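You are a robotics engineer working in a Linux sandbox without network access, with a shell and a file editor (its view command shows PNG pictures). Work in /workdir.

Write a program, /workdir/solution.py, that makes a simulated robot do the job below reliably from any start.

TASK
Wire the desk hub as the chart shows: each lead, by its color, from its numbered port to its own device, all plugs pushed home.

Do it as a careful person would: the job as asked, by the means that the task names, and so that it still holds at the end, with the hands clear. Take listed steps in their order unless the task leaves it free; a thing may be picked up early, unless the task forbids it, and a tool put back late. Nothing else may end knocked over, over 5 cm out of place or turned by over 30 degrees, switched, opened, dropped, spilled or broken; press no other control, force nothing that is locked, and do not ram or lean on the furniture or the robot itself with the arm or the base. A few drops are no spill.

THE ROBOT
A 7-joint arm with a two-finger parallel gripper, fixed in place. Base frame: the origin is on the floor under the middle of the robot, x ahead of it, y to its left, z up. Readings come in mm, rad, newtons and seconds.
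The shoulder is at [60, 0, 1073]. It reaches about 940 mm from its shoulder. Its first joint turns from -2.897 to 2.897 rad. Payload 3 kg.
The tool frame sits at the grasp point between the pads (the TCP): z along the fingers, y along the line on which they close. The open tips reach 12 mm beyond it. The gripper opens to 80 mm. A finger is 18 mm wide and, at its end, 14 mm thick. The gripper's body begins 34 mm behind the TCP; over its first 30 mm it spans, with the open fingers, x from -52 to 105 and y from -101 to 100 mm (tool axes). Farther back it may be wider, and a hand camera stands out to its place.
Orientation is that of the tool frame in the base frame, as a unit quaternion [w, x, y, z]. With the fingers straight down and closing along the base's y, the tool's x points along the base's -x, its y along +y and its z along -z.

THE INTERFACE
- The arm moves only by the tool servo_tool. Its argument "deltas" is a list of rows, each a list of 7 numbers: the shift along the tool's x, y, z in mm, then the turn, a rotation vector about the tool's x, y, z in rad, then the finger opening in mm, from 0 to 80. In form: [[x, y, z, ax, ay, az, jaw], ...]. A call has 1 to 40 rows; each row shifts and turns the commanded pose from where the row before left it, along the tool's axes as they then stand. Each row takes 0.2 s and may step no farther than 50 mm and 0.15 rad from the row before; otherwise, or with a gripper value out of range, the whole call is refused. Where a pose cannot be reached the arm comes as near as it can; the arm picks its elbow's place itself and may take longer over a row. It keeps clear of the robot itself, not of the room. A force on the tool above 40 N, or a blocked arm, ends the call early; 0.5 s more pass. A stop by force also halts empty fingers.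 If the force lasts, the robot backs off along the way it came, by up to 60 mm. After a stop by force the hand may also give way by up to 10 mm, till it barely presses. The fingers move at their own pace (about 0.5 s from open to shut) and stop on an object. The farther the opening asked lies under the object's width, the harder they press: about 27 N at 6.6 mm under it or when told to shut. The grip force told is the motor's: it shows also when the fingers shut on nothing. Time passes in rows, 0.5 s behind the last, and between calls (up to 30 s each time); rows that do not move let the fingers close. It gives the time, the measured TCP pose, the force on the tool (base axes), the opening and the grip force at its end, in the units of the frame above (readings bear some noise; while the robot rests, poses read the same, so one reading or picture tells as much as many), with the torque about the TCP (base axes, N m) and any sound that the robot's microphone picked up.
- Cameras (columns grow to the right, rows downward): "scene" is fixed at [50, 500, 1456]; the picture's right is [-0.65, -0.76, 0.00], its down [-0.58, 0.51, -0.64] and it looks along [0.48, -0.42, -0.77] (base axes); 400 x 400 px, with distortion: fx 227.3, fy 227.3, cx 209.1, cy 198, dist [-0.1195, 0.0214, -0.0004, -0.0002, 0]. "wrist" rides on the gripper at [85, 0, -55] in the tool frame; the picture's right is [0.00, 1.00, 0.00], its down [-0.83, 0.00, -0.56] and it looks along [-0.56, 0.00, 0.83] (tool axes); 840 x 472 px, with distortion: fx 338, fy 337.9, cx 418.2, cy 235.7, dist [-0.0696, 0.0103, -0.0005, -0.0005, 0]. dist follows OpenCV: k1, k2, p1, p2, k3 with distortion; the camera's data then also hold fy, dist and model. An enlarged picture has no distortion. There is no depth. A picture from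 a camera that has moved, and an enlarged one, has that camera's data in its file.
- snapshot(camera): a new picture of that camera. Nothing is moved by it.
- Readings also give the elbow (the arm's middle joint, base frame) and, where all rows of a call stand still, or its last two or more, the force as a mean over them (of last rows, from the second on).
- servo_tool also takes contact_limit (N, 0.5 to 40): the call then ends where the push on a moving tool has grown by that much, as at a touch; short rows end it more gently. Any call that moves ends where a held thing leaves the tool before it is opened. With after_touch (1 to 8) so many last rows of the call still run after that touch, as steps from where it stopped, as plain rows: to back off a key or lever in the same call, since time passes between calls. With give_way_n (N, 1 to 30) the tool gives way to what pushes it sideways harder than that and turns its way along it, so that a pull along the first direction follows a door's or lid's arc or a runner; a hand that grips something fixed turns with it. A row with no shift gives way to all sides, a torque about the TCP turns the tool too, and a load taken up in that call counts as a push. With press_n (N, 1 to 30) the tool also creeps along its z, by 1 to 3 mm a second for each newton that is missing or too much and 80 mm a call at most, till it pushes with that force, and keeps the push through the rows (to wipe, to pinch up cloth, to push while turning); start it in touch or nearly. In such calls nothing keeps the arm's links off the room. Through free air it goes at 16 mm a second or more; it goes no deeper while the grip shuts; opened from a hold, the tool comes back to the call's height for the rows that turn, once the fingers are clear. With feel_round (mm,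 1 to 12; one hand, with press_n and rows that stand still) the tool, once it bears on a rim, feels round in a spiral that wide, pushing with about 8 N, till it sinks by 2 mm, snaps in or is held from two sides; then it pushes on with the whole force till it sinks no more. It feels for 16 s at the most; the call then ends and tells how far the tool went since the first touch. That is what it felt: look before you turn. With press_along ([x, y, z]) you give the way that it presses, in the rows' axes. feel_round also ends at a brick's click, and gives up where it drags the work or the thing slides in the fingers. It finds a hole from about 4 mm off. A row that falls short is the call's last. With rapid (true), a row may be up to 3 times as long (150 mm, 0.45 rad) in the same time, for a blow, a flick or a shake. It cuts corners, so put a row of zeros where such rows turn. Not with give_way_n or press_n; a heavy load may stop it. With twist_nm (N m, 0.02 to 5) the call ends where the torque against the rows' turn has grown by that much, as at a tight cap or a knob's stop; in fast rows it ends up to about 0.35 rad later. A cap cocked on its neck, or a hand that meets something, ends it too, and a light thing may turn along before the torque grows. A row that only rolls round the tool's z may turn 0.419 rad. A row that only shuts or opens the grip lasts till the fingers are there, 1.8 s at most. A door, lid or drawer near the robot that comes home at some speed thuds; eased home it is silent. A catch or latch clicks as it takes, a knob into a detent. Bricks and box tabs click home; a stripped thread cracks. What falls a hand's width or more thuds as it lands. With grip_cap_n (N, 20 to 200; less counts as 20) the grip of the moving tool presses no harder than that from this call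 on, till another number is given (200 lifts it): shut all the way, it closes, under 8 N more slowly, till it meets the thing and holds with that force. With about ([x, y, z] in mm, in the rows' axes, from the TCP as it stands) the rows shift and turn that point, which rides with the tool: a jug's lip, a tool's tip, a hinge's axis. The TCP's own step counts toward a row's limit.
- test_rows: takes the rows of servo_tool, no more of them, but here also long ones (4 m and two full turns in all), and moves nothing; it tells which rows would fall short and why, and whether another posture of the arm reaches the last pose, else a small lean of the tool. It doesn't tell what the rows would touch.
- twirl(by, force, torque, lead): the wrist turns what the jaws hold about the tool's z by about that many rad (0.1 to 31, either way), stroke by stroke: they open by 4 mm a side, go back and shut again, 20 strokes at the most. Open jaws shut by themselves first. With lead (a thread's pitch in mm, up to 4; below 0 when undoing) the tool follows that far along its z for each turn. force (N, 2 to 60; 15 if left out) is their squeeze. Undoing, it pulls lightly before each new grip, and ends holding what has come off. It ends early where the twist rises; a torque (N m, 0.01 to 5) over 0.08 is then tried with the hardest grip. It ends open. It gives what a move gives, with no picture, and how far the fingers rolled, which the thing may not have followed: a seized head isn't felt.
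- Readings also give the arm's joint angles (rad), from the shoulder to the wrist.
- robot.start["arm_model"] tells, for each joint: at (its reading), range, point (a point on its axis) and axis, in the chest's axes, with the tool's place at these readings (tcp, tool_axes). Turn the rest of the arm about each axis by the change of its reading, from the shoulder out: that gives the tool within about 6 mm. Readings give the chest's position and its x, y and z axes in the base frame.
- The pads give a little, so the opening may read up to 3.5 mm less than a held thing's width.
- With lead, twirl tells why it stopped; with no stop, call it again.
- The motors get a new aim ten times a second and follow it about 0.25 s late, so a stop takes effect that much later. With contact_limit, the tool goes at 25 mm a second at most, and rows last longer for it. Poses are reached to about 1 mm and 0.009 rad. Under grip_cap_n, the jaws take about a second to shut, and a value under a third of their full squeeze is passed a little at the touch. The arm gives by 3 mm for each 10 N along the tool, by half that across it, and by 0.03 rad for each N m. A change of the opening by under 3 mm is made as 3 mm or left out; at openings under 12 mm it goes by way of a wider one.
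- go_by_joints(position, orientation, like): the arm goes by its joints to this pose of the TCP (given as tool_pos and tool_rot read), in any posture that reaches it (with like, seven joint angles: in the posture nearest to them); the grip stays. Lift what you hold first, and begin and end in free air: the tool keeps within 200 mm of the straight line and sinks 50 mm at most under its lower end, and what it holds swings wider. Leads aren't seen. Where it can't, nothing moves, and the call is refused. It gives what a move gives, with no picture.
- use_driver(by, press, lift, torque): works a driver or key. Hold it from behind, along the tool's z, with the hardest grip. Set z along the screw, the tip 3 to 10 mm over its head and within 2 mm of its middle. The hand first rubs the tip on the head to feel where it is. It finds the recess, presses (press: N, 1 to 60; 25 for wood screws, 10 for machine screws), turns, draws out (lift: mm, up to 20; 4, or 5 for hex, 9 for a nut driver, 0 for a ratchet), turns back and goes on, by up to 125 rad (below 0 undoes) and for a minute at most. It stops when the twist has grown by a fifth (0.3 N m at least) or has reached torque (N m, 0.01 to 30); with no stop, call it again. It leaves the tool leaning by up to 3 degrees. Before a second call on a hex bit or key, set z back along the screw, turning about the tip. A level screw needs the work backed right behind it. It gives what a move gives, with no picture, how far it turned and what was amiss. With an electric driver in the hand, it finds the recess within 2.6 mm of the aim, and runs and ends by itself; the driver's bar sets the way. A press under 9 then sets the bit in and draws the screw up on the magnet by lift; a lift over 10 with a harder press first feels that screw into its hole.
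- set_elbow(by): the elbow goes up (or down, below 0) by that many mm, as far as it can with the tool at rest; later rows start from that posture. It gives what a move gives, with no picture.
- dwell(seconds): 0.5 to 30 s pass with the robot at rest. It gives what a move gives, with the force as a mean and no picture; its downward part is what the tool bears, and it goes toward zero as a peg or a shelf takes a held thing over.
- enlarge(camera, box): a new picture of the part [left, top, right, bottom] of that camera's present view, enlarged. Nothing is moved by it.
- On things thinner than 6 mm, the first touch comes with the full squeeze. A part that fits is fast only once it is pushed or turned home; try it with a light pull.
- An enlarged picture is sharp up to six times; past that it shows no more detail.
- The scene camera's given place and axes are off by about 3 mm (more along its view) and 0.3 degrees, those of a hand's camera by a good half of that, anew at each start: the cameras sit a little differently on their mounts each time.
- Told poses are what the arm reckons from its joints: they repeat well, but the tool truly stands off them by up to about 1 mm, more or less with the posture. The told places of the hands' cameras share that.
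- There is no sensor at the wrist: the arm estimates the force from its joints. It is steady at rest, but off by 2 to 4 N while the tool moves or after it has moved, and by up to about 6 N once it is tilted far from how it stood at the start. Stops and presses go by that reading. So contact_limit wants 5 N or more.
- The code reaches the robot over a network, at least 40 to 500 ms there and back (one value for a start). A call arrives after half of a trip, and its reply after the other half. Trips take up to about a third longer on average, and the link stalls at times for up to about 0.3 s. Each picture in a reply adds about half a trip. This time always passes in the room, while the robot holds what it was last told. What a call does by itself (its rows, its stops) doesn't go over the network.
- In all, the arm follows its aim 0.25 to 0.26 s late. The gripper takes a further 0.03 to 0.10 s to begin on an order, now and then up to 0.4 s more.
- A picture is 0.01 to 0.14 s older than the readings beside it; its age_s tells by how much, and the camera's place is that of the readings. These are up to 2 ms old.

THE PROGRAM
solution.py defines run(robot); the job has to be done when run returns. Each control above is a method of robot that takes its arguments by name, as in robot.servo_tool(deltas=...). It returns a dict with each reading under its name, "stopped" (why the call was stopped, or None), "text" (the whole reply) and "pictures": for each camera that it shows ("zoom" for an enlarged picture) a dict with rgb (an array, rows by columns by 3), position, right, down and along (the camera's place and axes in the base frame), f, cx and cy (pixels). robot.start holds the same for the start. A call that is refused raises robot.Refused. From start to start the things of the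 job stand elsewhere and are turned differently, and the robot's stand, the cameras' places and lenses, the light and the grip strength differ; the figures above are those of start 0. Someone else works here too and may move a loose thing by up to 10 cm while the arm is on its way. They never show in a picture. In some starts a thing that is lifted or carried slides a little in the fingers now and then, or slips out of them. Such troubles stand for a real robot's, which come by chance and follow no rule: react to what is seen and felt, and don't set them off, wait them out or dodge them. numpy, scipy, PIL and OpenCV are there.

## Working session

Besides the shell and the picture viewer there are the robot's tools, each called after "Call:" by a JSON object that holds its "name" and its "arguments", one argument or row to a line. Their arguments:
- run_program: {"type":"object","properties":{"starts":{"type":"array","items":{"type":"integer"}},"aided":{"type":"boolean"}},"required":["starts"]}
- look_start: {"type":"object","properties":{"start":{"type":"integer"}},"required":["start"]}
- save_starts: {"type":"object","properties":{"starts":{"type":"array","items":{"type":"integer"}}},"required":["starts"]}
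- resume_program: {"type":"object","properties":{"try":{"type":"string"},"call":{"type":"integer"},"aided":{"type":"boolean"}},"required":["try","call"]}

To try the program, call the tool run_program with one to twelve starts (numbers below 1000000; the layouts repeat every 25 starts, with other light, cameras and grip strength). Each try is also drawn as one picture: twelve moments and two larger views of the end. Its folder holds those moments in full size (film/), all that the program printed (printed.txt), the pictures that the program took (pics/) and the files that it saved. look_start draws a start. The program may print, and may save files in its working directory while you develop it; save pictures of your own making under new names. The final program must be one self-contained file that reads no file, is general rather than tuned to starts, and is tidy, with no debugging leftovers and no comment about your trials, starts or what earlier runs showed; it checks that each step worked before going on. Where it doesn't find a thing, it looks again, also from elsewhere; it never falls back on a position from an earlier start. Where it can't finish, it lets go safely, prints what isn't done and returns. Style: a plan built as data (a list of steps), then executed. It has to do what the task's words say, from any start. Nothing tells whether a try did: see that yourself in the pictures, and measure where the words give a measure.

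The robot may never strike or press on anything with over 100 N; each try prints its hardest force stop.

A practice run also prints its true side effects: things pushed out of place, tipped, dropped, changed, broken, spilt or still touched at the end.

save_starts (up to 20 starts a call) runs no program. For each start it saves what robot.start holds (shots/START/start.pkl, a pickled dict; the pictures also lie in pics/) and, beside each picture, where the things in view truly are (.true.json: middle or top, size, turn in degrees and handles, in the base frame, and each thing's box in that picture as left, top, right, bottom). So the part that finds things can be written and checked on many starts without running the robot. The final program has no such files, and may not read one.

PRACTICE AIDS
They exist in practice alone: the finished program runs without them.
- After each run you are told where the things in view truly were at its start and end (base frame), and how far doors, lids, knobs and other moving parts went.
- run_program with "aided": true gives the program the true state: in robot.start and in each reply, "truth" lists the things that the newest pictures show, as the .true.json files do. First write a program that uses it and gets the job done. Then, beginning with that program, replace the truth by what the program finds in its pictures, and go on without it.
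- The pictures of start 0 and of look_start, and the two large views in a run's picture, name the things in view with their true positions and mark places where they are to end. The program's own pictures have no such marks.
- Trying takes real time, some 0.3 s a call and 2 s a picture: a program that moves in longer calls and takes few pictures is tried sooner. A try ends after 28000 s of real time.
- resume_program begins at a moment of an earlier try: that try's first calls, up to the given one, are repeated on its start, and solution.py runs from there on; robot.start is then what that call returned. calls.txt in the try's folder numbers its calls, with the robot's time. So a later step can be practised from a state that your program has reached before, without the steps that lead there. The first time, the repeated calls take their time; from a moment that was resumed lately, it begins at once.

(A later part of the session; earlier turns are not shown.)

```bash
cd /workdir; cat src/d_leads.py src/d2_hand.py src/d3_map.py
```

```text
# ---------------------------------------------------------------- finding plugs


@dataclass(frozen=True)
class Plug:
    """Plug axes: x toward its tip, z up, the origin in the middle of its body's front."""
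    color: str
    pose: Pose
    width: float
    misfit: float


def middle_of(plug_pose):
    return plug_pose.apply([-BODY_LENGTH / 2, 0, 0])


def pose_about(middle, yaw):
    """The pose of a level plug with its middle at this point."""
    return level_pose(middle, yaw) @ level_pose([BODY_LENGTH / 2, 0, 0])


class LeadView:
    """How much each pixel of a rig-frame view shows each lead's color, and where that can be told."""

    def __init__(self, view, seated=()):
        self.view = view
        rows, cols = view.rgb.shape[:2]
        pixels = grid(np.arange(0.0, rows, 4), np.arange(0.0, cols, 4))[..., ::-1] + 1.5
        rays = view.rays(pixels)
        on_desk = (view.pose.p - rays * view.pose.p[2] / np.minimum(rays[..., 2:], -1e-3))[..., :2]
        desk = view.clear(pixels) & ((on_desk > WORK_LOW) & (on_desk < WORK_HIGH)).all(-1)
        self.known = cv2.resize(np.float32(desk), (cols, rows))
        for socket in seated:
            blank_out(self.known, view, level_pose(socket.centre), plug_parts(socket.plug_width, 1.5)[:2])

        def shrunk(image):
            return cv2.resize(image, desk.shape[::-1], interpolation=cv2.INTER_AREA)

        self.desk_color = np.median(shrunk(view.rgb)[desk], 0)
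        rgb = cv2.GaussianBlur(view.rgb, (0, 0), 0.7) / self.desk_color
        self.masks = color_masks(rgb)
        colored, gray = sum(self.masks.values()), np.float32(rgb.mean(-1))
        bare = desk & ~ndimage.binary_dilation(shrunk(colored) > 0.1, iterations=2)
        filled = shrunk(gray)[tuple(ndimage.distance_transform_edt(~bare, return_indices=True)[1])]
        kernel = 2 * round(5 * view.focal[0] / view.pose.p[2]) + 5
        level = cv2.resize(np.float32(cv2.medianBlur(np.uint8((100 * filled).clip(1, 255)), kernel)), (cols, rows))
        self.masks["white"] = ((100 * gray / level - 1.15) / 0.3).clip(0, 1) * (1 - colored)
        self.any_lead = colored + self.masks["white"]

    def evidence(self, color):
        """Per pixel: the color's mask, and the weight it has where no other lead or thing is in the way."""
        mask = self.masks[color]
        return np.dstack([mask, self.known * (1 - 2 * (self.any_lead - mask)).clip(0, 1), self.known])


def color_masks(rgb):
    hue, saturation = hue_and_saturation(rgb)
    nearest = np.argmin([np.abs(wrap(hue - HUES[name])) for name in HUES], 0)
    return {name: np.float32(nearest == i) * np.float32(2 * saturation / SATURATIONS[name] - 0.5).clip(0, 1)
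            for i, name in enumerate(HUES)}


def color_maps(looks, color, points):
    """How much all views, and the views on average, show the color at these points; half where it is hidden."""
    mask, weight, known = np.moveaxis([look.view.sample(points, look.evidence(color)) for look in looks], -1, 0)
    in_sight = known.sum(0) > 1.5
    hull = (1 - weight * (1 - mask)).min(0) * (0.5 + 0.5 * weight.max(0))
    return hull * in_sight, ((weight * mask).sum(0) + 0.05) / (weight.sum(0) + 0.1) * in_sight


def guess_plugs(looks, color, low, high):
    """Level poses between two corners on the desk where the color has a plug's shape, the best first."""
    axes = [np.arange(a - 50.0, b + 50.0) for a, b in zip(low, high)]
    top = color_maps(looks, color, grid(*axes, [10.0])[:, :, 0])[0]
    cord = cv2.dilate(color_maps(looks, color, grid(*axes, [6.5])[:, :, 0])[1], np.ones((3, 3)))
    cells = np.argwhere((cv2.blur(top, (9, 9)) > 0.55)[50:-50, 50:-50]) + 50
    cells = cells[cells.sum(1) % 2 == 0][:3000]
    if not len(cells):
        return []
    yaws = np.radians(np.arange(0, 360, 5))
    spins = np.array([turn_about(2, yaw)[:2, :2].T for yaw in yaws])

    def share(image, xs, ys):
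        probes = grid(np.array(xs) + BODY_LENGTH / 2, ys).reshape(-1, 2)
        return sample(image, (cells[:, None, None] + probes @ spins)[..., ::-1]).mean(-1)

    body, behind = np.linspace(-BODY_LENGTH + 2, -2, 6), -BODY_LENGTH - np.array([5, 9, 13, 17, 21])
    scores = (share(top, body, [-5, 0, 5]) - 0.7 * share(top, body, [-12, 12]) - 0.5 * share(top, [3, 5], [-6.5, 6.5])
              - 0.5 * share(top, behind[:2], [-7, 7]) + 0.5 * share(cord, behind, [0])
              - 0.3 * share(cord, [14, 18, 22], [0]) + 0.05 * np.cos(yaws))
    guesses, free = [], scores.max(1) > 0.8
    while free.any() and len(guesses) < 3:
        best = np.flatnonzero(free)[scores[free].max(1).argmax()]
        pose = pose_about([axes[0][cells[best, 0]], axes[1][cells[best, 1]], PLUG_HEIGHT / 2], yaws[scores[best].argmax()])
        guesses.append((scores[best].max(), pose))
        free &= np.abs((cells - cells[best]) @ pose.R[:2, :2] / [26, 11]).max(1) > 1
    return guesses


def bevelled_box(xs, half_width, half_height, bevel=0.9):
    corners = grid(xs, [-half_width, half_width], [-half_height, half_height]).reshape(-1, 3)
    inward = -np.sign(corners - corners.mean(0)) * bevel
    return np.vstack([corners + inward * (1 - axis) for axis in np.eye(3)])


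def plug_parts(width, margin=0.0):
    """The corners of a plug's body, strain relief and tip."""
    parts = ((-BODY_LENGTH, 0, width / 2, PLUG_HEIGHT / 2), (-BODY_LENGTH - RELIEF_LENGTH, 2 - BODY_LENGTH, 3.8, 3.8),
             (-2, 10, 6.2, 2.4))
    return [bevelled_box([rear - margin, front + margin], y + margin, z + margin) for rear, front, y, z in parts]


def blank_out(image, view, pose, parts):
    for part in parts:
        corners = view.project(pose.apply(part))
        if corners.min() > -500:
            cv2.fillConvexPoly(image, cv2.convexHull(np.int32(corners.round())), 0)


def coverage(view, points, pixels, softness=0.7):
    """How much the outline of a convex solid covers these pixels."""
    corners = view.project(points)
    corners = corners[cv2.convexHull(np.float32(corners), returnPoints=False)[:, 0]]
    normals = (np.roll(corners, -1, 0) - corners) @ [[0, -1], [1, 0]]
    normals /= np.linalg.norm(normals, axis=1, keepdims=True) + 1e-9
    outside = (pixels @ normals.T - (corners * normals).sum(1)).max(1)
    return 1 / (1 + np.exp(np.clip(outside / softness, -30, 30)))


def color_patches(looks, color, pose, margin):
    """Per view, the pixels round a plug at this pose that no other lead hides, with the color's mask there."""
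    patches, around = [], pose.apply(bevelled_box([-BODY_LENGTH - margin, 6], 13.5, 8))
    for look in looks:
        corners = look.view.project(around)
        if look.view.inside(corners).any() and corners.min() > -500:
            pixels = grid(*(np.arange(a, b, 1.5) for a, b in zip(corners.min(0), corners.max(0)))).reshape(-1, 2)
            mask, weight, _ = sample(look.evidence(color), pixels).T
            keep = (weight > 0.5) & (coverage(look.view, around, pixels) > 0.5)
            patches.append((look.view, pixels[keep], mask[keep]))
    return patches


def outline_misses(patches, color, pose, width):
    """Per pixel, how much more of the color shows than a plug explains. Of white, only the top is sure to show."""
    body, relief, tip = plug_parts(width)
    sure, maybe = (body[body[:, 2] > 0], [body, relief, tip]) if color == "white" else (body, [body, relief])
    misses = [np.zeros(0)]
    for view, pixels, mask in patches:
        most = np.max([coverage(view, pose.apply(part), pixels) for part in maybe], 0)
        misses.append(mask - np.clip(mask, coverage(view, pose.apply(sure), pixels), most))
    return np.concatenate(misses)


def fit_plug(looks, color, guess, widths):
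    """The plug, of one of these widths, whose outline agrees best with the color in all views."""
    patches, usual, spread = color_patches(looks, color, guess, 6), np.mean(widths) - 0.6, 0.4 + np.ptp(widths)

    def residuals(values):
        misses = outline_misses(patches, color, guess @ small_pose(values), values[6])
        return np.r_[misses, values[2:5] / [1.2, 0.06, 0.06], (values[6] - usual) / spread]

    fit = least_squares(residuals, [0] * 6 + [usual], x_scale=[1, 1, 1, 0.1, 0.1, 0.05, 1], ftol=1e-3, max_nfev=15)
    return Plug(color, guess @ small_pose(fit.x), fit.x[6] + 0.6, np.mean(fit.fun ** 2))


def find_plugs(looks, color, widths, low=WORK_LOW, high=WORK_HIGH):
    """The loose plugs of a color, the surest first."""
    plugs = [(score, fit_plug(looks, color, pose, widths)) for score, pose in guess_plugs(looks, color, low, high)]
    plugs = [(score - 5 * plug.misfit, plug) for score, plug in plugs if 9 < plug.width < 21 and plug.pose.p[2] < 20]
    return [plug for score, plug in sorted(plugs, key=lambda entry: -entry[0]) if score > 0.75]


def stand_out(look, color, socket):
    """How far a plug stands out of its socket, counting its skew as well; None if it isn't in it."""
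    patches = color_patches([look], color, level_pose(socket.centre), 16)
    options = list(product(np.arange(-2, 12, 0.5), (0, -5, 5, -10, 10, -17, 17)))
    poses = [level_pose(socket.centre - [gap, 0, 0], np.radians(skew)) for gap, skew in options]
    misses = [np.sum(outline_misses(patches, color, pose, socket.plug_width - 0.6) ** 2) for pose in poses]
    gap, skew = options[np.argmin(misses)]
    shown = sum(np.sum(mask ** 2) for _, _, mask in patches)
    stand_out.info = gap, skew, min(misses) / (shown + 1e-9)
    return gap + max(abs(skew) - 5, 0) if min(misses) < 0.22 * shown else None


def fit_held_plug(view, color, socket, expected):
    """The pose of the plug between the fingers, from its edges in a close-up; None where they don't show."""
    rgb = cv2.GaussianBlur(view.rgb, (0, 0), 1.6) + 20
    hue, saturation = hue_and_saturation(rgb / np.median(rgb, (0, 1)))
    bright = np.log(rgb.min(-1))
    tinted = np.cos(2 * wrap(hue - HUES[color]).clip(-1, 1)) * saturation if color in HUES else bright / 2
    tinted = (tinted / 0.13 - 0.3).clip(0, 1) if color in HUES else tinted
    off_socket = np.ones_like(bright)
    blank_out(off_socket, view, level_pose(socket.centre), [grid([0], [-12, 12], [-socket.size[1] / 2 - 3, 12]).reshape(-1, 3)])

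    def edge(axis, side):
        step = np.tanh(np.linalg.norm(np.gradient(np.log(rgb), axis=axis), axis=-1) / 0.05)
        falls = [-side * np.gradient(cv2.GaussianBlur(np.float32(image), (0, 0), 4), axis=axis) for image in (tinted, bright)]
        return step * np.maximum((10 * falls[0]).clip(0.08, 1), (8 * falls[1]).clip(0, 0.35))

    half, rear, top = socket.plug_width / 2, 1.5 - BODY_LENGTH, PLUG_HEIGHT / 2
    edges = [(edge(0, 1) * (0.3 + 0.7 * off_socket), grid([-1.3], np.linspace(2.5 - half, half - 2.5, 5), [top])),
             (edge(0, -1), grid([rear], [2 - half, 3.5 - half, half - 3.5, half - 2], [-top]))]
    for side in (-1, 1):
        edges.append((edge(1, side), np.array([[rear, side * half, z] for z in (-3, -1, 1, 3)]
                                              + [[x, side * (half - 0.4), top - 1.3] for x in (-3, -6)])))
    best, steps = np.zeros(4), np.array([1.5, 0.35, 0.35, np.radians(1)])
    for reach in ((8, 6, 22, 15), (4, 4, 4, 4), (4, 4, 4, 4)):
        *shifts, pitches = (middle + step * np.arange(-n, n + 1) for middle, step, n in zip(best, steps, reach))
        shifts = grid(*shifts).reshape(-1, 3)
        strengths = np.array([[view.sample(expected.apply(shifts[:, None] + points.reshape(-1, 3) @ turn_about(1, pitch).T),
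                                           slope).mean(-1) for slope, points in edges] for pitch in pitches])
        scores = np.sqrt(strengths).mean(1) - 0.006 * np.linalg.norm(shifts, axis=1) - 0.3 * np.abs(pitches)[:, None]
        i, j = np.unravel_index(scores.argmax(), scores.shape)
        best, steps = np.r_[shifts[j], pitches[i]], steps / 3
    fit_held_plug.info = best, strengths[i, :, j]
    return expected @ Pose(best[:3] - [0, 0, EDGE_BLOOM], turn_about(1, best[3])) if strengths[i, :, j].min() > 0.02 else None


# ---------------------------------------------------------------- mapping the cords


def desk_round(place, reach):
    """The corners of the searched part of the desk within reach of a place."""
    return np.maximum(place[:2] - reach, WORK_LOW), np.minimum(place[:2] + reach, WORK_HIGH)


def cord_start(plug_pose):
    return plug_pose.apply([-BODY_LENGTH - RELIEF_LENGTH, 0, 0])[:2]


class DeskMap:
    """What lies on or over the desk round a lead that is to be taken; its plug, if known, is left out."""

    def __init__(self, looks, color, plug, low, high):
        self.plug, self.low = plug, np.array(low)
        points = grid(*(np.arange(a, b, MAP_CELL) for a, b in zip(low, high)), MAP_HEIGHTS)
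        own = COLORS.index(color)
        votes = np.zeros((len(COLORS) + 2, *points.shape[:-1]), np.uint8)  # Unseen, bare, then each color.
        for look in looks:
            masks = [cv2.dilate(look.masks[name], np.ones((3, 3))) for name in COLORS]
            layers = [np.full_like(masks[0], 0.5), np.float32(np.max(masks, 0) < 0.5), *masks]
            for layer in (layers[1], masks[own], masks[-1]) if plug else ():
                blank_out(layer, look.view, plug.pose, plug_parts(plug.width, 2.0))
            labels = np.uint8(np.where(look.known > 0.5, np.argmax(layers, 0), 0))
            labels = sample(labels, look.view.project(points), cv2.INTER_NEAREST)
            votes += labels == np.arange(len(votes)).reshape(-1, 1, 1, 1)
        taken = (votes[2:] >= 2) & (5 * votes[1] <= votes[1:].sum(0))
        self.places = points[:, :, 0, :2]
        self.own, self.foreign = taken[own], np.delete(taken, own, 0).any(0)
        in_sight = sum(look.view.sample(points[:, :, 0], look.known) > 0.5 for look in looks) >= 2
        things = ndimage.binary_opening(self.foreign.any(-1), np.ones((2, 2)))
        self._room = np.float32(ndimage.distance_transform_edt(np.pad(in_sight & ~things, 1))[1:-1, 1:-1] * MAP_CELL)

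    def _at(self, image, places):
        return sample(np.float32(image), ((places - self.low) / MAP_CELL)[..., ::-1])

    def _tops(self, taken):
        return np.c_[self.places[taken.any(-1)], (taken[taken.any(-1)] * MAP_HEIGHTS).max(-1)]

    def room(self, places):
        """How far these places are from the other leads and from what can't be seen."""
        return self._at(self._room, places)

    def round_plug(self):
        """The tops of all that is near the plug, but for the cord right behind it."""
        x, y = np.moveaxis((self.places - self.plug.pose.p[:2]) @ turn_about(2, self.plug.pose.yaw)[:2, :2], -1, 0)
        own = self.own.copy()
        own[(x < -BODY_LENGTH) & (x > -75) & (np.abs(y) < 1 - x / 8), :5] = False
        return self._tops((own | self.foreign) & (np.hypot(x, y) < 100)[..., None])

    def round_cord(self, stretch):
        """The tops of all that is near a stretch of the lead's cord, but for that stretch."""
        near = np.abs(self.places - stretch.mean(0)).max(-1) < 60
        own = self.own & near[..., None]
        own[near, :5] &= np.linalg.norm(self.places[near][:, None] - stretch, axis=-1).min(1)[:, None] > 8
        return self._tops(own | self.foreign & near[..., None])

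    def lies_flat(self, places):
        return self._at(cv2.blur(np.float32(self.own[..., :2].any(-1)), (3, 3)), places) > 0.6

    def trace(self, plug_pose):
        """The course of the lead's cord, a place each CORD_STEP, from one of its plugs on as far as it shows."""
        layers = ((self.own[..., :2], 1.0), (self.own, 0.75), (self.foreign, 0.4))
        shown = np.max([weight * cv2.GaussianBlur(np.float32(taken.any(-1)), (0, 0), 1.3) for taken, weight in layers], 0)
        turns = np.radians([-22, -12, -5, 0, 5, 12, 22])
        paths, yaws = cord_start(plug_pose)[None, None], np.array([plug_pose.yaw + np.pi])
        scores, best = np.zeros(1), (0.0, paths[0])
        for _ in range(round(CORD_LENGTH / CORD_STEP)):
            yaws = yaws[:, None] + turns
            places = paths[:, -1, None] + CORD_STEP * unit(yaws)
            fresh = (np.linalg.norm(places[:, :, None] - paths[:, None, :-3], axis=-1) > 6).all(-1)
            scores = (scores[:, None] + fresh * self._at(shown, places) - 0.42 - 2 * turns ** 2).ravel()
            places, yaws, order = places.reshape(-1, 2), yaws.ravel(), np.argsort(-scores)
            firsts = np.unique(np.c_[places / 2, yaws / 0.15].round()[order], axis=0, return_index=True)[1]
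            keep = order[np.sort(firsts)[:250]]
            paths = np.concatenate([paths[keep // len(turns)], places[keep, None]], 1)
            scores, yaws = scores[keep], yaws[keep]
            best = max(best, (scores[0], paths[0]), key=lambda entry: entry[0])
        return best[1]

    def trace_back(self, other_pose):
        """The likely pose of a hidden plug and the course of its cord, from the lead's other plug."""
        cord = self.trace(other_pose)
        yaw = heading(cord[-1] - cord[-5]) if len(cord) > 4 else other_pose.yaw + np.pi
        hidden = CORD_STEP * np.arange(1, CORD_LENGTH / CORD_STEP + 2 - len(cord))
        cord = np.vstack([cord, cord[-1] + hidden[:, None] * unit(yaw)])[::-1]
        return level_pose([*cord[0] + (BODY_LENGTH + RELIEF_LENGTH) * unit(yaw), 0], yaw), cord
```

```bash
cd /workdir; cat src/a_base.py | head -120; cat src/z_dev.py; cat sm.py | head -60; ls; ls -d tries/* 2>/dev/null | tail -3
```

```text
"""Wire the desk hub as its chart shows, with the hand camera and a two-finger gripper."""
import re
from collections import Counter, defaultdict
from copy import copy
from dataclasses import dataclass, replace
from itertools import combinations, permutations, product

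import cv2
import numpy as np
from scipy import ndimage
from scipy.optimize import least_squares, linear_sum_assignment, minimize
from scipy.spatial.transform import Rotation

UP = np.array([0.0, 0.0, 1.0])
SHOULDER = np.array([60.0, 0.0, 1073.0])
WRIST_BACK, WRIST_ASIDE = 207.0, 88.0  # The wrist's centre, behind the TCP and off the tool's axis.
UPPER_ARM, FOREARM = 326.6, 392.8
MOST_WRIST_BEND = 0.33  # How far the tool can point outward from the forearm's line.
LEAST_STRETCH, MOST_STRETCH = 270.0, 692.0  # Its usable distance from the shoulder.
MOST_AZIMUTH = 1.88  # Farther to the left stands the robot's camera mast.
# Azimuth, radius, height and tilt of the hand on its way from behind that mast over its top.
WAY_OVER_MAST = [(2.4, 450, 1120, 10), (2.85, 450, 1150, 15), (2.85, 350, 1760, 110), (1.7, 350, 1760, 110),
                 (1.3, 450, 1450, 60), (1.3, 400, 1063, 10)]
DESK_Z = 740.0  # Usual desk height; refined from the sockets.

# The hub and its devices stand in a row with their faces in one plane. Rig axes, in mm:
# x into the faces, y to the left, z up from the desk, the origin under the hub's face.
SOCKET_Z = 36.0
BOX_DEPTH = 66.0
HUB_HALF_WIDTH, HUB_HEIGHT, DEVICE_HALF_WIDTH = 110.0, 72.0, 35.0
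DIGIT_ROW_X = 14.0
WORK_LOW, WORK_HIGH = (-350.0, -381.0), (0.0, 520.0)  # Corners of the part of the desk that is searched.

BODY_LENGTH, PLUG_HEIGHT, RELIEF_LENGTH, CORD_LENGTH = 29.5, 11.0, 14.0, 370.0
PLUG_WIDTHS = {"wide": 17.0, "small": 14.0}
MAP_CELL, MAP_HEIGHTS = 1.5, np.array([2.0, 5, 8, 11, 14, 18, 22, 26, 30, 34, 38])
CORD_STEP = 5.0

# The chart leans back behind the hub. Its lines run from a row of device tiles, in the order
# in which the devices stand, down to a dark bar with the port numbers.
CHART_LEAN = np.radians(14)
CHART_BAR = (126.0, 147.0, 24.0)  # Half width, height of its middle, half height.
CHART_PORT_ENDS, CHART_DEVICE_ENDS = (42.0, 179.0), (67.3, 247.0)  # Pitch and height of the line ends.

HUES = dict(zip(("red", "orange", "yellow", "green", "blue"), np.radians([2.5, 22.5, 46.5, 128, -138])))
SATURATIONS = dict(zip(HUES, (0.6, 0.6, 0.6, 0.42, 0.52)))
COLORS = [*HUES, "white"]

PAD_GIVE = 0.8  # The opening reads so much less than a held plug's width.
CARRY_Z = 88.0  # The TCP's height while it carries a plug over the other cords.
SHIFT_Z = 30.0  # Its height while it sets a plug aside.
TUG = 9.0  # The most, in newtons, that a cord is pulled.
CORD_OPENING = 16.0
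TILTS = (4, 9, 14, 20, 25, 29)  # Of the fingers on a plug, in degrees.

CAMERA_PLACE = np.array([85.0, 0.0, -55.0])  # In tool axes.
MOUNT_SPREAD = np.array([1.5, 1.5, 2.5, 0.003, 0.003, 0.003])  # Doubt about the camera's seat, in its axes.
HAND_BOX = [300, 260, 540, 440]  # The part of the wrist picture that shows a held plug.
EDGE_BLOOM = 0.4  # A held plug's edges show so much too high.
FINGER_BAND = 0.24  # Tangent of the angle below the wrist camera's axis where the fingertips begin.


@dataclass(frozen=True)
class Socket:
    name: str
    y: float
    size: tuple  # Width and height of the dark opening.
    box_height: float
    end: str  # Which plug of a lead it takes.
    tip: float  # Length of that plug's metal tip.

    @property
    def centre(self):
        return np.array([0.0, self.y, SOCKET_Z])

    @property
    def plug_width(self):
        return PLUG_WIDTHS[self.end]


PORTS = [Socket(f"port {n}", 119.0 - 34 * n, (12.6, 5.0), HUB_HEIGHT, "wide", 9.0) for n in range(1, 7)]
DEVICES = [
    Socket("DRIVE", 341.0, (9.4, 3.8), 105.0, "small", 6.5),
    Socket("CARDS", 253.0, (9.4, 3.8), 70.0, "small", 6.5),
    Socket("LIGHT", 165.0, (6.4, 6.4), 82.0, "small", 10.0),
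    Socket("MIC", -165.0, (9.4, 3.8), 77.0, "small", 6.5),
    Socket("VIDEO", -253.0, (9.4, 3.8), 70.0, "small", 6.5),
    Socket("FAN", -341.0, (6.4, 6.4), 125.0, "small", 10.0),
]
SOCKETS = PORTS + DEVICES
BOXES = [(0.0, HUB_HALF_WIDTH, HUB_HEIGHT)] + [(d.y, DEVICE_HALF_WIDTH, d.box_height) for d in DEVICES]


# ---------------------------------------------------------------- geometry


def turn_about(axis, angle):
    return Rotation.from_rotvec(np.eye(3)[axis] * angle).as_matrix()


def wrap(angle):
    return (angle + np.pi) % (2 * np.pi) - np.pi


def heading(vectors):
    return np.arctan2(vectors[..., 1], vectors[..., 0])


def unit(yaws):
    return np.stack([np.cos(yaws), np.sin(yaws)], -1)


def grid(*axes):
    return np.stack(np.meshgrid(*axes, indexing="ij"), -1)


@dataclass(frozen=True)
class Pose:
    p: np.ndarray
    R: np.ndarray


# ================= development logging (not part of the final program)
import pickle, time, traceback
_run = run


def run(robot):
    out = open('log.txt', 'w'); data = []; st = dict(n=0, job=None, truth={})
    np.set_printoptions(precision=1, suppress=True, linewidth=250)
    def P(*a): print(*a, file=out); out.flush()
    def fmt(v):
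        if isinstance(v, Pose): return f'{v.p}@{np.degrees(v.yaw):.0f}'
        if isinstance(v, Plug): return f'Plug({v.color} {fmt(v.pose)} w{v.width:.1f} m{v.misfit:.3f} roll{np.degrees(np.arcsin(v.pose.R[2,1])):.0f} pitch{np.degrees(np.arcsin(v.pose.R[2,0])):.0f})'
        if isinstance(v, Hold): return f'Hold(b{v.back:.1f} a{v.above:.1f} t{v.tilt:.1f} y{np.degrees(v.yaw):.0f})'
        if isinstance(v, SetAside): return f'{fmt(v.step)} to {fmt(v.place)}'
        if callable(v): return ''
        if isinstance(v, Connect): return v.color + '>' + v.socket.name.replace(' ', '')
        if isinstance(v, Socket): return v.name
        if isinstance(v, np.ndarray): return str(v) if v.size < 7 else f'arr{v.shape}'
        if isinstance(v, (list, tuple)): return '[' + ' '.join(fmt(x) for x in v[:24]) + ']'
        if isinstance(v, dict): return '{' + ' '.join(f'{fmt(k)}:{fmt(x)}' for k, x in v.items()) + '}'
        if isinstance(v, (LeadView, View)): return f'v{getattr(getattr(v, "view", v), "n", "")}'
        if isinstance(v, (Job, Arm, DeskMap)): return ''
        if isinstance(v, (float, np.floating)): return f'{v:.2f}'
        return str(v)
    class Proxy:
        def __getattr__(self, name):
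            f = getattr(robot, name)
            if name in ('start', 'Refused'): return f
            def call(**kw):
                try: r = f(**kw)
                except robot.Refused as e:
                    P('      REFUSED', name, e); raise
                st['n'] += 1; arm = st['job'].arm
                for t in r.get('truth') or []: st['truth'][t['name']] = (st['n'], t)
                if 'tool_pos' in r:
                    F = arm.frame.R.T @ r['force']; p = arm.frame.inverse().apply(r['tool_pos'])
                    opts = {k: v for k, v in kw.items() if k in ('contact_limit', 'feel_round', 'press_n')}
                    q = np.array(r['joint angles'])
                    if name != 'go_by_joints' or r['stopped'] or r.get('heard') or abs(q[2]) > .8:
                        P(f"      #{st['n']} t{r['clock']:.0f} {name[:5]} p{p} F{F} w{r['width']} {opts or ''} {r.get('heard') or ''} {(r['stopped'] or '')[:110]}", f'q{q}' if abs(q[2]) > .8 else '')
                elif 'pictures' in r:
                    data.append(dict(n=st['n'], kind=name, frame=(arm.frame.p, arm.frame.R), mount=(arm.mount.p, arm.mount.R), tool=(arm.pose.p, arm.pose.R), width=arm.width, truth=r.get('truth'), ctx=dict(st.get('ctx', {}))))
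                return r
            return call
    def draw(desk, plug, cord, hands, label, k=1.0):
        im = np.zeros(desk.own.shape[:2] + (3,), np.uint8) + np.uint8(np.clip(desk._room, 0, 48) * 1.2)[..., None]
        im[desk.foreign.any(-1)] = (150, 150, 150); im[desk.foreign[..., 4:].any(-1)] = (255, 255, 255); im[desk.own.any(-1)] = (160, 80, 0); im[desk.own[..., :2].any(-1)] = (255, 160, 0)
        im = cv2.resize(im, None, fx=MAP_CELL * k, fy=MAP_CELL * k, interpolation=cv2.INTER_NEAREST)
        poly = lambda pts, c, cl=True: cv2.polylines(im, [np.int32(((np.asarray(pts)[..., :2] - desk.low) * k)[..., ::-1])], cl, c, 1)
        if cord is not None: poly(cord, (255, 0, 0), False)
        poly(plug.apply([[0, 8, 0], [0, -8, 0], [-29.5, -8, 0], [-29.5, 8, 0]]), (255, 0, 255))
        for (pose, o), c in zip(hands, ((0, 255, 0), (0, 200, 255))):
            for sg in (-1, 1): poly(pose.apply([[a, sg * b, 12] for a, b in ((-9, o / 2), (9, o / 2), (9, o / 2 + 14), (-9, o / 2 + 14))]), c)
        im = np.ascontiguousarray(im[::-1, ::-1]); cv2.putText(im, label, (4, im.shape[0] - 6), 0, .45, (255, 255, 0), 1)
        data.append(dict(n=st['n'], kind='map' if cord is not None else 'gripmap', png=cv2.imencode('.png', im[:, :, ::-1])[1]))
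    def wrap_fn(owner, name):
        f = getattr(owner, name) if owner else globals()[name]
        def g(*a, **k):
            loud = name in LOUD
            if name == 'connect' and a[0].arm.reading['clock'] > 1500: raise TimeoutError('dev time limit')
            if name in ('connect', 'set_aside'): st['step'] = getattr(a[1], 'step', a[1])
            if loud: P(f'{"" if name in ("connect", "set_aside") else "  "}> #{st["n"]} {name}', fmt(a))
            if name == 'plug_in': st['ctx'] = dict(color=a[1].color, socket=a[1].socket.name, hold=(a[2].back, a[2].above, a[2].tilt))
            r = f(*a, **k); extra = ''
            if name == 'sight_socket':
                if len(a) > 2: P('    socket off', None if r is None else r - a[1].centre)
                return r
            if name == 'round_plug': st['desk'] = a[0]; return r
            if name == 'choose_pull':
                extra = f'cost {raw[name].cost:.1f} len {len(a[3])}'; draw(a[1], a[2], a[3], [(h, 16) for h in r or ()], f'{st["n"]} {fmt(st["step"])} {extra}')
            if name == 'choose_grip':
                draw(st['desk'], a[1], None, [(a[1] @ r[0].hand, r[1])] if r else [], f'{st["n"]} {fmt(st["step"])}')
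            if name == 'stand_out':
                P('    seat', a[1], a[2].name, np.round(raw[name].info, 2).tolist()); return r
            if name == 'fit_held_plug':
                b, s = raw[name].info; extra = f'slip {b[:3]} pitch {np.degrees(b[3]):.1f} edges {s.min():.2f}'
            P(f'  < #{st["n"]} {name}', fmt(a[1:3]) if name in ('note_plugs',) else '', '->', fmt(r), extra)
            if name == 'measure_rig': P('  rig', fmt(a[0].arm.frame), 'mount', a[0].arm.mount.p)
            if name == 'locate':
                nm = f'{a[1].color} {a[1].socket.end} plug'
                if nm in st['truth']:
                    n, t = st['truth'][nm]; fr = a[0].arm.frame
                    if r[0]: P(f'    truth #{n} in plug axes', r[0].pose.inverse().apply(fr.inverse().apply(t['centre'])), 'dyaw', round(np.degrees(wrap(np.radians(t.get('yaw', 0) + 90) - fr.yaw - r[0].pose.yaw)), 1), 'tilt', t.get('tilt'))
                    else: P(f'    truth #{n} at', fr.inverse().apply(t['centre']))
                if r[0]: data.append(dict(n=st['n'], kind='locate', color=a[1].color, plug=(r[0].pose.p, r[0].pose.R, r[0].width)))
            return r
        if owner: setattr(owner, name, g)
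        else: raw[name] = f; g.__dict__ = f.__dict__; globals()[name] = g
    LOUD = ('connect', 'plug_in', 'lay_down', 'survey', 'turn_over', 'reseat', 'draw_out', 'set_aside'); raw = {}
    for name in ('find_rig', 'measure_rig', 'read_wiring', 'survey', 'note_plugs', 'locate', 'connect', 'grasp', 'is_still_there', 'draw_out', 'lay_down', 'plug_in', 'push_home', 'check_seats', 'line_up', 'reseat', 'turn_over', 'carry', 'set_aside'):
        if hasattr(Job, name): wrap_fn(Job, name)
    wrap_fn(DeskMap, 'round_plug')
    for name in ('choose_grip', 'choose_pull', 'is_covered', 'fit_held_plug', 'sight_socket', 'stand_out', 'spot_hub', 'search_rig', 'make_plan'):
        if name in globals(): wrap_fn(None, name)
    init = Job.__init__
    def init2(self, r): init(self, r); st['job'] = self
    Job.__init__ = init2
    pic = Arm.picture
    def pic2(self, box=None):
        v = pic(self, box); v.n = st['n']; return v
    Arm.picture = pic2
    t0 = time.process_time()
    try: _run(Proxy())
    except TimeoutError: print('DEV TIME LIMIT', [str(s) for s in st['job'].seated].__len__())
    except Exception:
        P(traceback.format_exc()); print('CRASH', traceback.format_exc()[-400:])
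    finally:
        P('cpu', time.process_time() - t0, 'sounds', dict(st['job'].arm.sounds)); pickle.dump(data, open('log.pkl', 'wb'))
import sys,re
run=sys.argv[1]; bad='-b' in sys.argv
for st in [a for a in sys.argv[2:] if a[0]!='-']:
    print('==',st); L=open(f'runs/{run}_start{st}/log.txt').read().split('\n'); cur=None; ok=[]
    def flush():
        global cur
        if cur:
            s=' '.join(cur)
            clean=not re.search(r'POP|STOP|tug|survey|LOST|MISS|PULL|CROWD|FAIL|feel',s); nm=cur[0].split()[1]; nm=nm[0]+re.sub('ort|~.*','',nm.split('>')[1])[:2]
            if bad and clean and s.endswith('OK'): ok.append(nm+('=' if '~' in s else ''))
            elif bad and clean and '~' in s and 'lay_down' in s: ok.append(nm+'~')
            else:
                if ok: print('   ok:',' '.join(ok)); ok.clear()
                print(s)
        cur=None
    for l in L:
        m=re.match(r'> #(\d+) (?:connect|set_aside) \[ (\S+?)(?: to \[\s*(\S+)\s+(\S+) .*)?\]',l)
        if m: flush(); cur=[f'{m[1]} {m[2]}'+(f'~to({float(m[3]):.0f},{float(m[4]):.0f})' if m[3] else '')]; phase=''; continue
        if 'check_seats' in l:
            flush(); g=re.findall(r'(\w+>\w+):(\S+?)[ }]',l); print('   seats',re.search(r'#\d+',l)[0],' '.join(f'{a}:{b}' for a,b in g if b=='None' or float(b)>3.4)); continue
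        if re.search('Error|Traceback',l): print(l[:200])
        if cur is None:
            if ' pop' in l and l.strip().startswith('#'): print('   POP',l[:70])
            continue
        if m:=re.search(r'locate  -> \[Plug\(\w+ \[\s*(\S+)\s+(\S+)\s+(\S+?)\s*\]@(\S+) w(\S+) m(\S+)',l): cur.append(f'({float(m[1]):.0f},{float(m[2]):.0f},{float(m[3]):.0f}@{m[4]} m{m[6][1:]})')
        elif 'locate  -> [None' in l: cur.append('NOTFOUND')
        elif m:=re.search(r'truth #\d+ in plug axes \[\s*(\S+)\s+(\S+)\s+(\S+?)\s*\] dyaw (\S+)',l):
            if abs(float(m[2]))>2 or abs(float(m[1])+16)>4 or abs(float(m[4]))>6: cur.append(f'ERR[{m[1]},{m[2]},{m[3]},{m[4]}]')
        elif m:=re.search(r'choose_grip  -> (None|\[Hold\(b(\d+)\S* a\S+ t(\d+)\S* y(\S+)\) (\d+)\S* (\S+)\])',l): cur.append('NOGRIP' if m[1]=='None' else f'b{m[2]}t{m[3]}y{m[4]}'+(f' CROWD{float(m[6]):.0f}' if float(m[6])>1.5 else ''))
        elif m:=re.search(r'#(\d+) choose_pull  -> (.*) cost (\S+)',l): cur.append(f'PULL#{m[1]} '+re.sub(r'\[\s*(-?\d+)\.\d*\s+(-?\d+)\.\d*\s+\S+\s*\]',r'\1,\2',m[2])+' c'+m[3])
        elif 'survey [' in l: cur.append('survey')
        elif 'is_still_there  -> False' in l: cur.append('MOVED')
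        elif 'is_covered  -> True' in l: cur.append('cov')
        elif m:=re.search(r'grasp  -> (\w+)',l): cur.append('w'+w if m[1]=='True' else f'blocked z{z}')
        elif m:=re.search(r'fit_held_plug .*slip \[\s*(\S+)\s+(\S+)\s+(\S+?)\s*\] pitch (\S+) edges (\S+)',l):
            v=[float(x) for x in m.groups()]
            if abs(v[0])>3.5 or abs(v[1])>1.2 or abs(v[2]-.4)>1.5 or abs(v[3])>3.5 or v[4]<.03: cur.append('H[%.0f,%.1f,%.1f,p%.0f,e%.2f]'%tuple(v))
        elif 'line_up  -> None' in l: cur.append('ASKEW')
        elif 'push_home  -> False' in l: cur.append('MISS')
        elif 'carry  -> False' in l: cur.append('CARRYFAIL')
        elif m:=re.search(r'truth #\d+ at (.*)',l): cur.append('true'+m[1])
        elif m:=re.search(r'> #\d+ (plug_in|lay_down|turn_over|reseat)',l): phase=m[1]; cur.append(m[1]) if m[1]!='plug_in' else 0
        elif m:=re.search(r'(connect|set_aside)  -> (\w+)',l): cur.append('OK' if m[2]=='True' else 'x')
        elif m:=re.match(r'\s+#(\d+) t\d+ \w+ p\[\s*(\S+)\s+(\S+)\s+(\S+?)\s*\] F\[(.*?)\] w(\S+)',l):
            w=m[6]; z=m[4]
            if ' pop' in l: cur.append(f'POP#{m[1]}')
            if 'feel_round' in l: cur.append('feel')
            if 'passed its limit' in l: cur.append(f'STOP#{m[1]}')
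            if 'left the tool' in l: cur.append(f'LOST#{m[1]}')
            if re.search("'contact_limit': (9.0|7.2)",l) and 'stopped' in l and 'left the' not in l: cur.append(f'tug#{m[1]}')
    flush()
    if ok: print('   ok:',' '.join(ok))
build.sh
dev.py
ed.py
exp1.py
exp2.py
exp3.py
exp4.py
exp5.py
exp6.py
explib.py
held.pkl
ik.py
lg.sh
lib0.py
mont.py
mp.py
pics
pv.py
rigs.pkl
runs
shots
show.py
show2.py
sm.py
solution.py
src
src_010
src_011
src_014
src_015
start0
swing.pkl
t1.py
t10.py
t11.py
t12.py
t13.py
t2.py
t3.py
t4.py
t5.py
t6.py
t7.py
t8.py
t9.py
t_chart.py
t_chart0.py
t_hue.py
t_mask.py
t_plug.py
t_rig.py
t_seg.py
t_spot.py
tab.py
view
```

```bash
cd /workdir; python3 sm.py 015 -b 0 2 4 8 9 10 14 18 | cut -c1-200; cat pv.py; cat mp.py | head -40
```

```text
== 0
   ok: gMI~ gMI~ gMI= gp4~ gp4= yCA~ yCA= op6~ op6= rp1~ rp1= rDR~ rDR= wp2 wLI rDR
282 red>port1 (-125,-50,6@-88 m.007) b15t14y12 CROWD3 PULL#295 None c22.0 w16.5 H[-0,-0.0,0.3,p8,e0.75] ASKEW lay_down x
316 red>port1 (-127,-38,6@-88 m.006) b15t14y12 CROWD11 PULL#329 None c22.0 w16.5 H[-2,0.2,0.8,p11,e0.83] ASKEW lay_down x
350 red>port1 (-128,-35,6@-87 m.007) b23t4y-12 CROWD12 PULL#363 None c22.0 w16.5 cov H[1,0.2,2.2,p11,e0.73] ASKEW lay_down x
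385 red>port1 (-124,-8,7@-72 m.009) b23t4y-12 CROWD13 PULL#398 None c22.0 w16.5 cov H[1,-0.0,2.0,p9,e0.57] ASKEW lay_down x
   seats #425 
   ok: bp5 bFA
475 orange>VIDEO (-7,-92,5@16 m.004) b28t29y0 w13.2 H[-0,0.2,-3.1,p6,e0.54] MISS H[0,0.1,-3.2,p6,e0.45] MISS H[-7,0.6,-3.7,p8,e0.50] ASKEW lay_down x
515 orange>VIDEO (-13,-94,6@15 m.005) b20t29y0 w13.4 H[-3,0.0,-1.3,p7,e0.54] MISS H[-6,0.2,-1.0,p7,e0.54] MISS H[-10,0.2,-1.1,p7,e0.56] ASKEW lay_down x
   ok: oVI op6 yp3 yCA gp4 gMI
715 red>port1 (-128,-15,5@-66 m.004) b20t20y0 w16.3 OK reseat
   seats #759 red>DRIVE:7.00
== 2
   ok: yp3~ yp3= yCA~ yCA= wLI~ wLI=
105 green>port4~to(-196,-218) (-186,-252,6@21 m.004) b28t14y0 CROWD11 PULL#118 [-297,-291@18 -319,-148 c7.2 w2.1 x
   ok: gp4~ gp4= gMI= op6~ op6= bFA~ bFA= rp1~ rp1= rDR rp1 bp5 bFA oVI op6
392 green>port4 (-99,-206,6@4 m.013) b15t4y0 CROWD30 PULL#410 [-226,-205@-1 -294,-317 c8.9 w2.4 x
421 green>port4 (-201,-230,6@41 m.004) b20t20y0 w15.9 H[0,0.2,1.7,p-9,e0.84] ASKEW lay_down x
447 green>port4 (-185,-233,5@6 m.054) b20t20y0 w16.2 H[-1,0.2,5.1,p0,e0.26] ASKEW lay_down x
473 green>port4 (-174,-244,6@-27 m.005) b30t4y0 CROWD10 PULL#485 [-247,-150@-66 -329,-97 c7.0 w2.1 x
   seats #506 
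506 green>MIC (-107,-248,6@-24 m.004) b30t4y-12 CROWD27 PULL#519 [-271,-181@-19 -324,-338 c16.3 w4.5 x
530 green>MIC (-118,-232,6@13 m.003) b15t9y12 CROWD14 PULL#548 [-184,-248@13 -252,-285 c4.4 w2.1 x
   seats #730 
   ok: gMI wp2 wLI yp3 yCA gp4
== 4
29 yellow>CARDS~to(-46,443) (-7,343,6@-37 m.005) NOGRIP PULL#41 [-55,379@-37 -166,400 c2.7 w2.7 x
   ok: yCA~ yCA= yp3~ yp3= wp2~ wp2= wLI~ wLI= gp4~ gp4= gMI~ gMI= bFA~ bFA=
229 blue>port5~to(-90,-181) (-105,-137,5@5 m.005) b15t20y0 CROWD2 PULL#241 [-278,-175@19 -301,-242 c10.1 w2.7 x
   ok: bp5~ bp5= rp1~ rp1= rDR rp1 oVI op6 bFA bp5 gp4 gMI wp2 wLI yp3
587 yellow>CARDS (-82,360,5@71 m.004) b17t29y-12 CROWD23 PULL#606 None c22.0 w13.3 OK
   seats #634 
== 8
   ok: yCA~ yCA= bp5~ bp5= bFA~ bFA= gMI~ gMI= gp4~ gp4= wLI~ wLI=
186 white>port2~to(-151,100) (-142,66,6@18 m.003) b20t4y0 CROWD12 PULL#198 [-283,23@13 -302,192 c9.2 w2.7 x
   ok: wp2~ wp2=
234 red>port1~to(-106,51) (-72,40,6@-18 m.004) b20t20y0 CROWD2 PULL#246 [-128,55@-1 -121,212 c11.4 w2.6 x
   ok: rp1~ rp1= oVI~ oVI= op6~ op6= oVI op6 rDR rp1
438 white>LIGHT (-165,280,6@91 m.002) b17t29y12 CROWD9 PULL#456 [-228,179@7 -292,112 c4.6 w1.9 x
467 white>LIGHT (-171,173,5@31 m.061) b30t4y0 CROWD7 PULL#485 [-255,97@38 -290,61 c3.2 w2.6 x
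   ok: wLI wp2
560 green>port4 (-45,-300,6@-23 m.004) b20t29y0 CROWD4 PULL#573 None c22.0 w16.2 OK
   ok: gMI
620 blue>FAN (-119,-84,5@32 m.099) b30t29y12 CROWD58 PULL#632 [-249,-166@10 -182,-309 c20.2 w2.4 x
643 blue>FAN survey NOTFOUND true[-139.6 -147.6    4.7] PULL#675 [-140,-269@94 -282,-352 c7.6 w2.9 x
   ok: bFA
712 blue>port5 (-159,-201,6@34 m.006) b15t9y-12 CROWD5 PULL#724 [-212,-243@50 -280,-295 c3.9 w2.2 x
   ok: bp5
761 yellow>port3 (-35,294,6@-10 m.003) b17t29y0 CROWD2 PULL#774 [-152,304@7 -249,416 c6.2 w2.4 x
   seats #846 
   ok: yp3 yCA
== 9
   ok: bFA~ bFA= bp5~ bp5= gp4~ gp4= gMI~ gMI= yp3~ yp3= yCA~ yCA= rp1~ rp1= op6~ op6= oVI op6 wp2 wLI rDR rp1 yp3 yCA
441 green>port4 (-48,-208,6@19 m.002) b17t29y0 CROWD5 PULL#454 [-180,-244@5 -293,-297 c18.8 w2.2 x
   ok: gp4 gMI
516 blue>FAN (-167,-245,6@13 m.003) b28t29y0 CROWD2 PULL#534 [-223,-259@18 -261,-267 c1.2 w2.2 x
545 blue>FAN (-205,-250,6@18 m.004) b30t29y0 MOVED x
   seats #617 
   ok: bFA bp5
== 10
   ok: yCA~ yCA= wLI~ wLI= oVI~ oVI~ oVI~ op6~ op6= bp5~ bp5= bFA~ bFA= gMI~ gMI= rDR
283 red>port1 (-159,28,5@-61 m.005) b30t4y0 CROWD20 PULL#296 [-186,79@-65 -209,132 c3.1 w2.4 x
   ok: rp1 gp4 gMI bp5 bFA oVI op6 wp2 wLI yp3
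566 yellow>CARDS (-118,377,6@77 m.003) b20t20y0 w13.2 OK reseat
   seats #612 red>DRIVE:6.50
== 14
   ok: yp3~ yp3= yCA~ yCA= wLI~ wLI= oVI~ oVI= op6~ op6=
156 blue>FAN~to(-90,-259) (-98,-230,6@6 m.005) b20t4y0 CROWD9 PULL#168 [-265,-249@9 -318,-106 c8.7 w2.2 x
   ok: bFA~ bFA= bp5~ bp5= gMI~ gMI= rp1~ rp1= rDR rp1 gp4 gMI
385 blue>port5 (-77,-201,5@-23 m.107) b15t9y12 CROWD33 PULL#397 [-230,-148@6 -268,-305 c9.0 w2.2 x
408 blue>port5 survey NOTFOUND true[-155.7 -173.     4.8] PULL#439 [-239,-269@48 -276,-306 c1.3 w1.8 x
451 blue>port5 (-147,-164,6@30 m.004) b15t9y-12 CROWD12 PULL#469 [-232,-212@29 -255,-310 c5.3 w2.2 x
480 blue>port5 (-204,-226,6@57 m.032) b30t4y0 CROWD13 PULL#493 [-256,-309@59 -279,-346 c2.1 w2.2 x
   seats #512 
   ok: bFA
539 orange>VIDEO (-138,-91,6@-22 m.004) b30t4y0 CROWD15 PULL#551 [-193,-70@-18 -260,-32 c3.2 w2.2 x
   seats #752 
   ok: oVI op6 wp2 wLI yp3 yCA bp5
== 18
   ok: yp3~ yp3= wp2~ wp2= wLI~ wLI= gMI~ gMI= gp4~ gp4= op6~ op6~ op6~ oVI~ oVI=
241 red>port1~to(-91,20) (-48,25,6@-18 m.004) b30t4y-12 CROWD5 PULL#253 [-103,42@-16 -170,64 c1.6 w1.8 x
   ok: rp1~ rp1= rDR rp1 bFA
367 blue>port5 (-129,-117,6@-9 m.010) b30t4y12 CROWD7 PULL#379 [-186,-112@19 -254,-135 c3.1 w1.8 x
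   ok: bp5 oVI
440 orange>port6 (-71,2,6@70 m.004) NOGRIP PULL#452 [-131,-81@23 -214,-134 c3.7 w2.0 x
   ok: op6 gp4 gMI wp2 wLI
593 yellow>port3 (-114,243,6@54 m.004) b20t4y0 CROWD13 PULL#605 None c22.0 w16.0 OK
   seats #659 
   ok: yCA
import sys,cv2,numpy as np,glob,os,pickle
# pv.py RUN cols scale n n n ... -> view/a.png (rotated so that faces are at top)
def pics(r):
    e=[x for x in pickle.load(open(f'runs/{r}/log.pkl','rb')) if x['kind'] in('snapshot','enlarge')]
    f=sorted([x for x in glob.glob(f'runs/{r}/pics/*.png') if not os.path.basename(x).startswith('000')],key=lambda s:int(os.path.basename(s).split('_')[0]))
    return {a['n']:(b,a) for a,b in zip(e,f)}
if __name__=='__main__':
  run,cols,k=sys.argv[1],int(sys.argv[2]),float(sys.argv[3]); ims=[]; cache={}
  for n in sys.argv[4:]:
    r=run
    if ':' in n: r,n=n.split(':'); r=run.split('_')[0]+'_start'+r
    if r not in cache: cache[r]=pics(r)
    n=min(cache[r],key=lambda m:abs(m-int(n))); f=cache[r][n][0]
    im=cv2.imread(f)[::-1,::-1]
    if 'wrist' in f: im=im[110:]
    else: im=cv2.resize(im,None,fx=570/im.shape[1],fy=570/im.shape[1],interpolation=cv2.INTER_AREA)
    im=cv2.resize(im,None,fx=k,fy=k,interpolation=cv2.INTER_AREA if k<1 else cv2.INTER_CUBIC)
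    g=130/max(np.median(im),20); im=np.clip(im*min(g,2.5),0,255).astype(np.uint8)
    cv2.putText(im,f'{r.split("start")[1]}:{n}',(4,16),0,.55,(0,255,255),2); ims.append(im)
  h=max(i.shape[0] for i in ims); w=max(i.shape[1] for i in ims)
  ims=[np.pad(i,((0,h-i.shape[0]+2),(0,w-i.shape[1]+2),(0,0)),constant_values=90) for i in ims]
  while len(ims)%cols: ims.append(np.zeros_like(ims[0]))
  cv2.imwrite('view/a.png',np.vstack([np.hstack(ims[i:i+cols]) for i in range(0,len(ims),cols)]))
import sys,pickle,cv2,numpy as np
# mp.py RUN cols start[:n] ... ; -g for grip maps
run,cols=sys.argv[1],int(sys.argv[2]); kind='gripmap' if '-g' in sys.argv else 'map'; ims=[]
for a in [a for a in sys.argv[3:] if a[0]!='-']:
    s,*ns=a.split(':'); E=[e for e in pickle.load(open(f'runs/{run}_start{s}/log.pkl','rb')) if e['kind']==kind]
    if ns: E=[min((e for e in E if e['n']>=int(n)),key=lambda e:e['n']) for n in ns]
    for e in E:
        im=cv2.imdecode(e['png'],1); cv2.putText(im,s,(4,16),0,.5,(0,255,255),1); ims.append(im)
h=max(i.shape[0] for i in ims); w=max(i.shape[1] for i in ims)
ims=[np.pad(i,((0,h-i.shape[0]+2),(0,w-i.shape[1]+2),(0,0)),constant_values=90) for i in ims]
while len(ims)%cols: ims.append(np.zeros_like(ims[0]))
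im=np.vstack([np.hstack(ims[i:i+cols]) for i in range(0,len(ims),cols)]); k=min(1,1500/im.shape[1])
cv2.imwrite('view/a.png',cv2.resize(im,None,fx=k,fy=k,interpolation=cv2.INTER_AREA))
```

```bash
cd /workdir; python3 pv.py 015_start7 2 0.9 7:426 7:438 12:444 12:456 13:445 13:678 16:34 16:700
```

```text
(no output)
```

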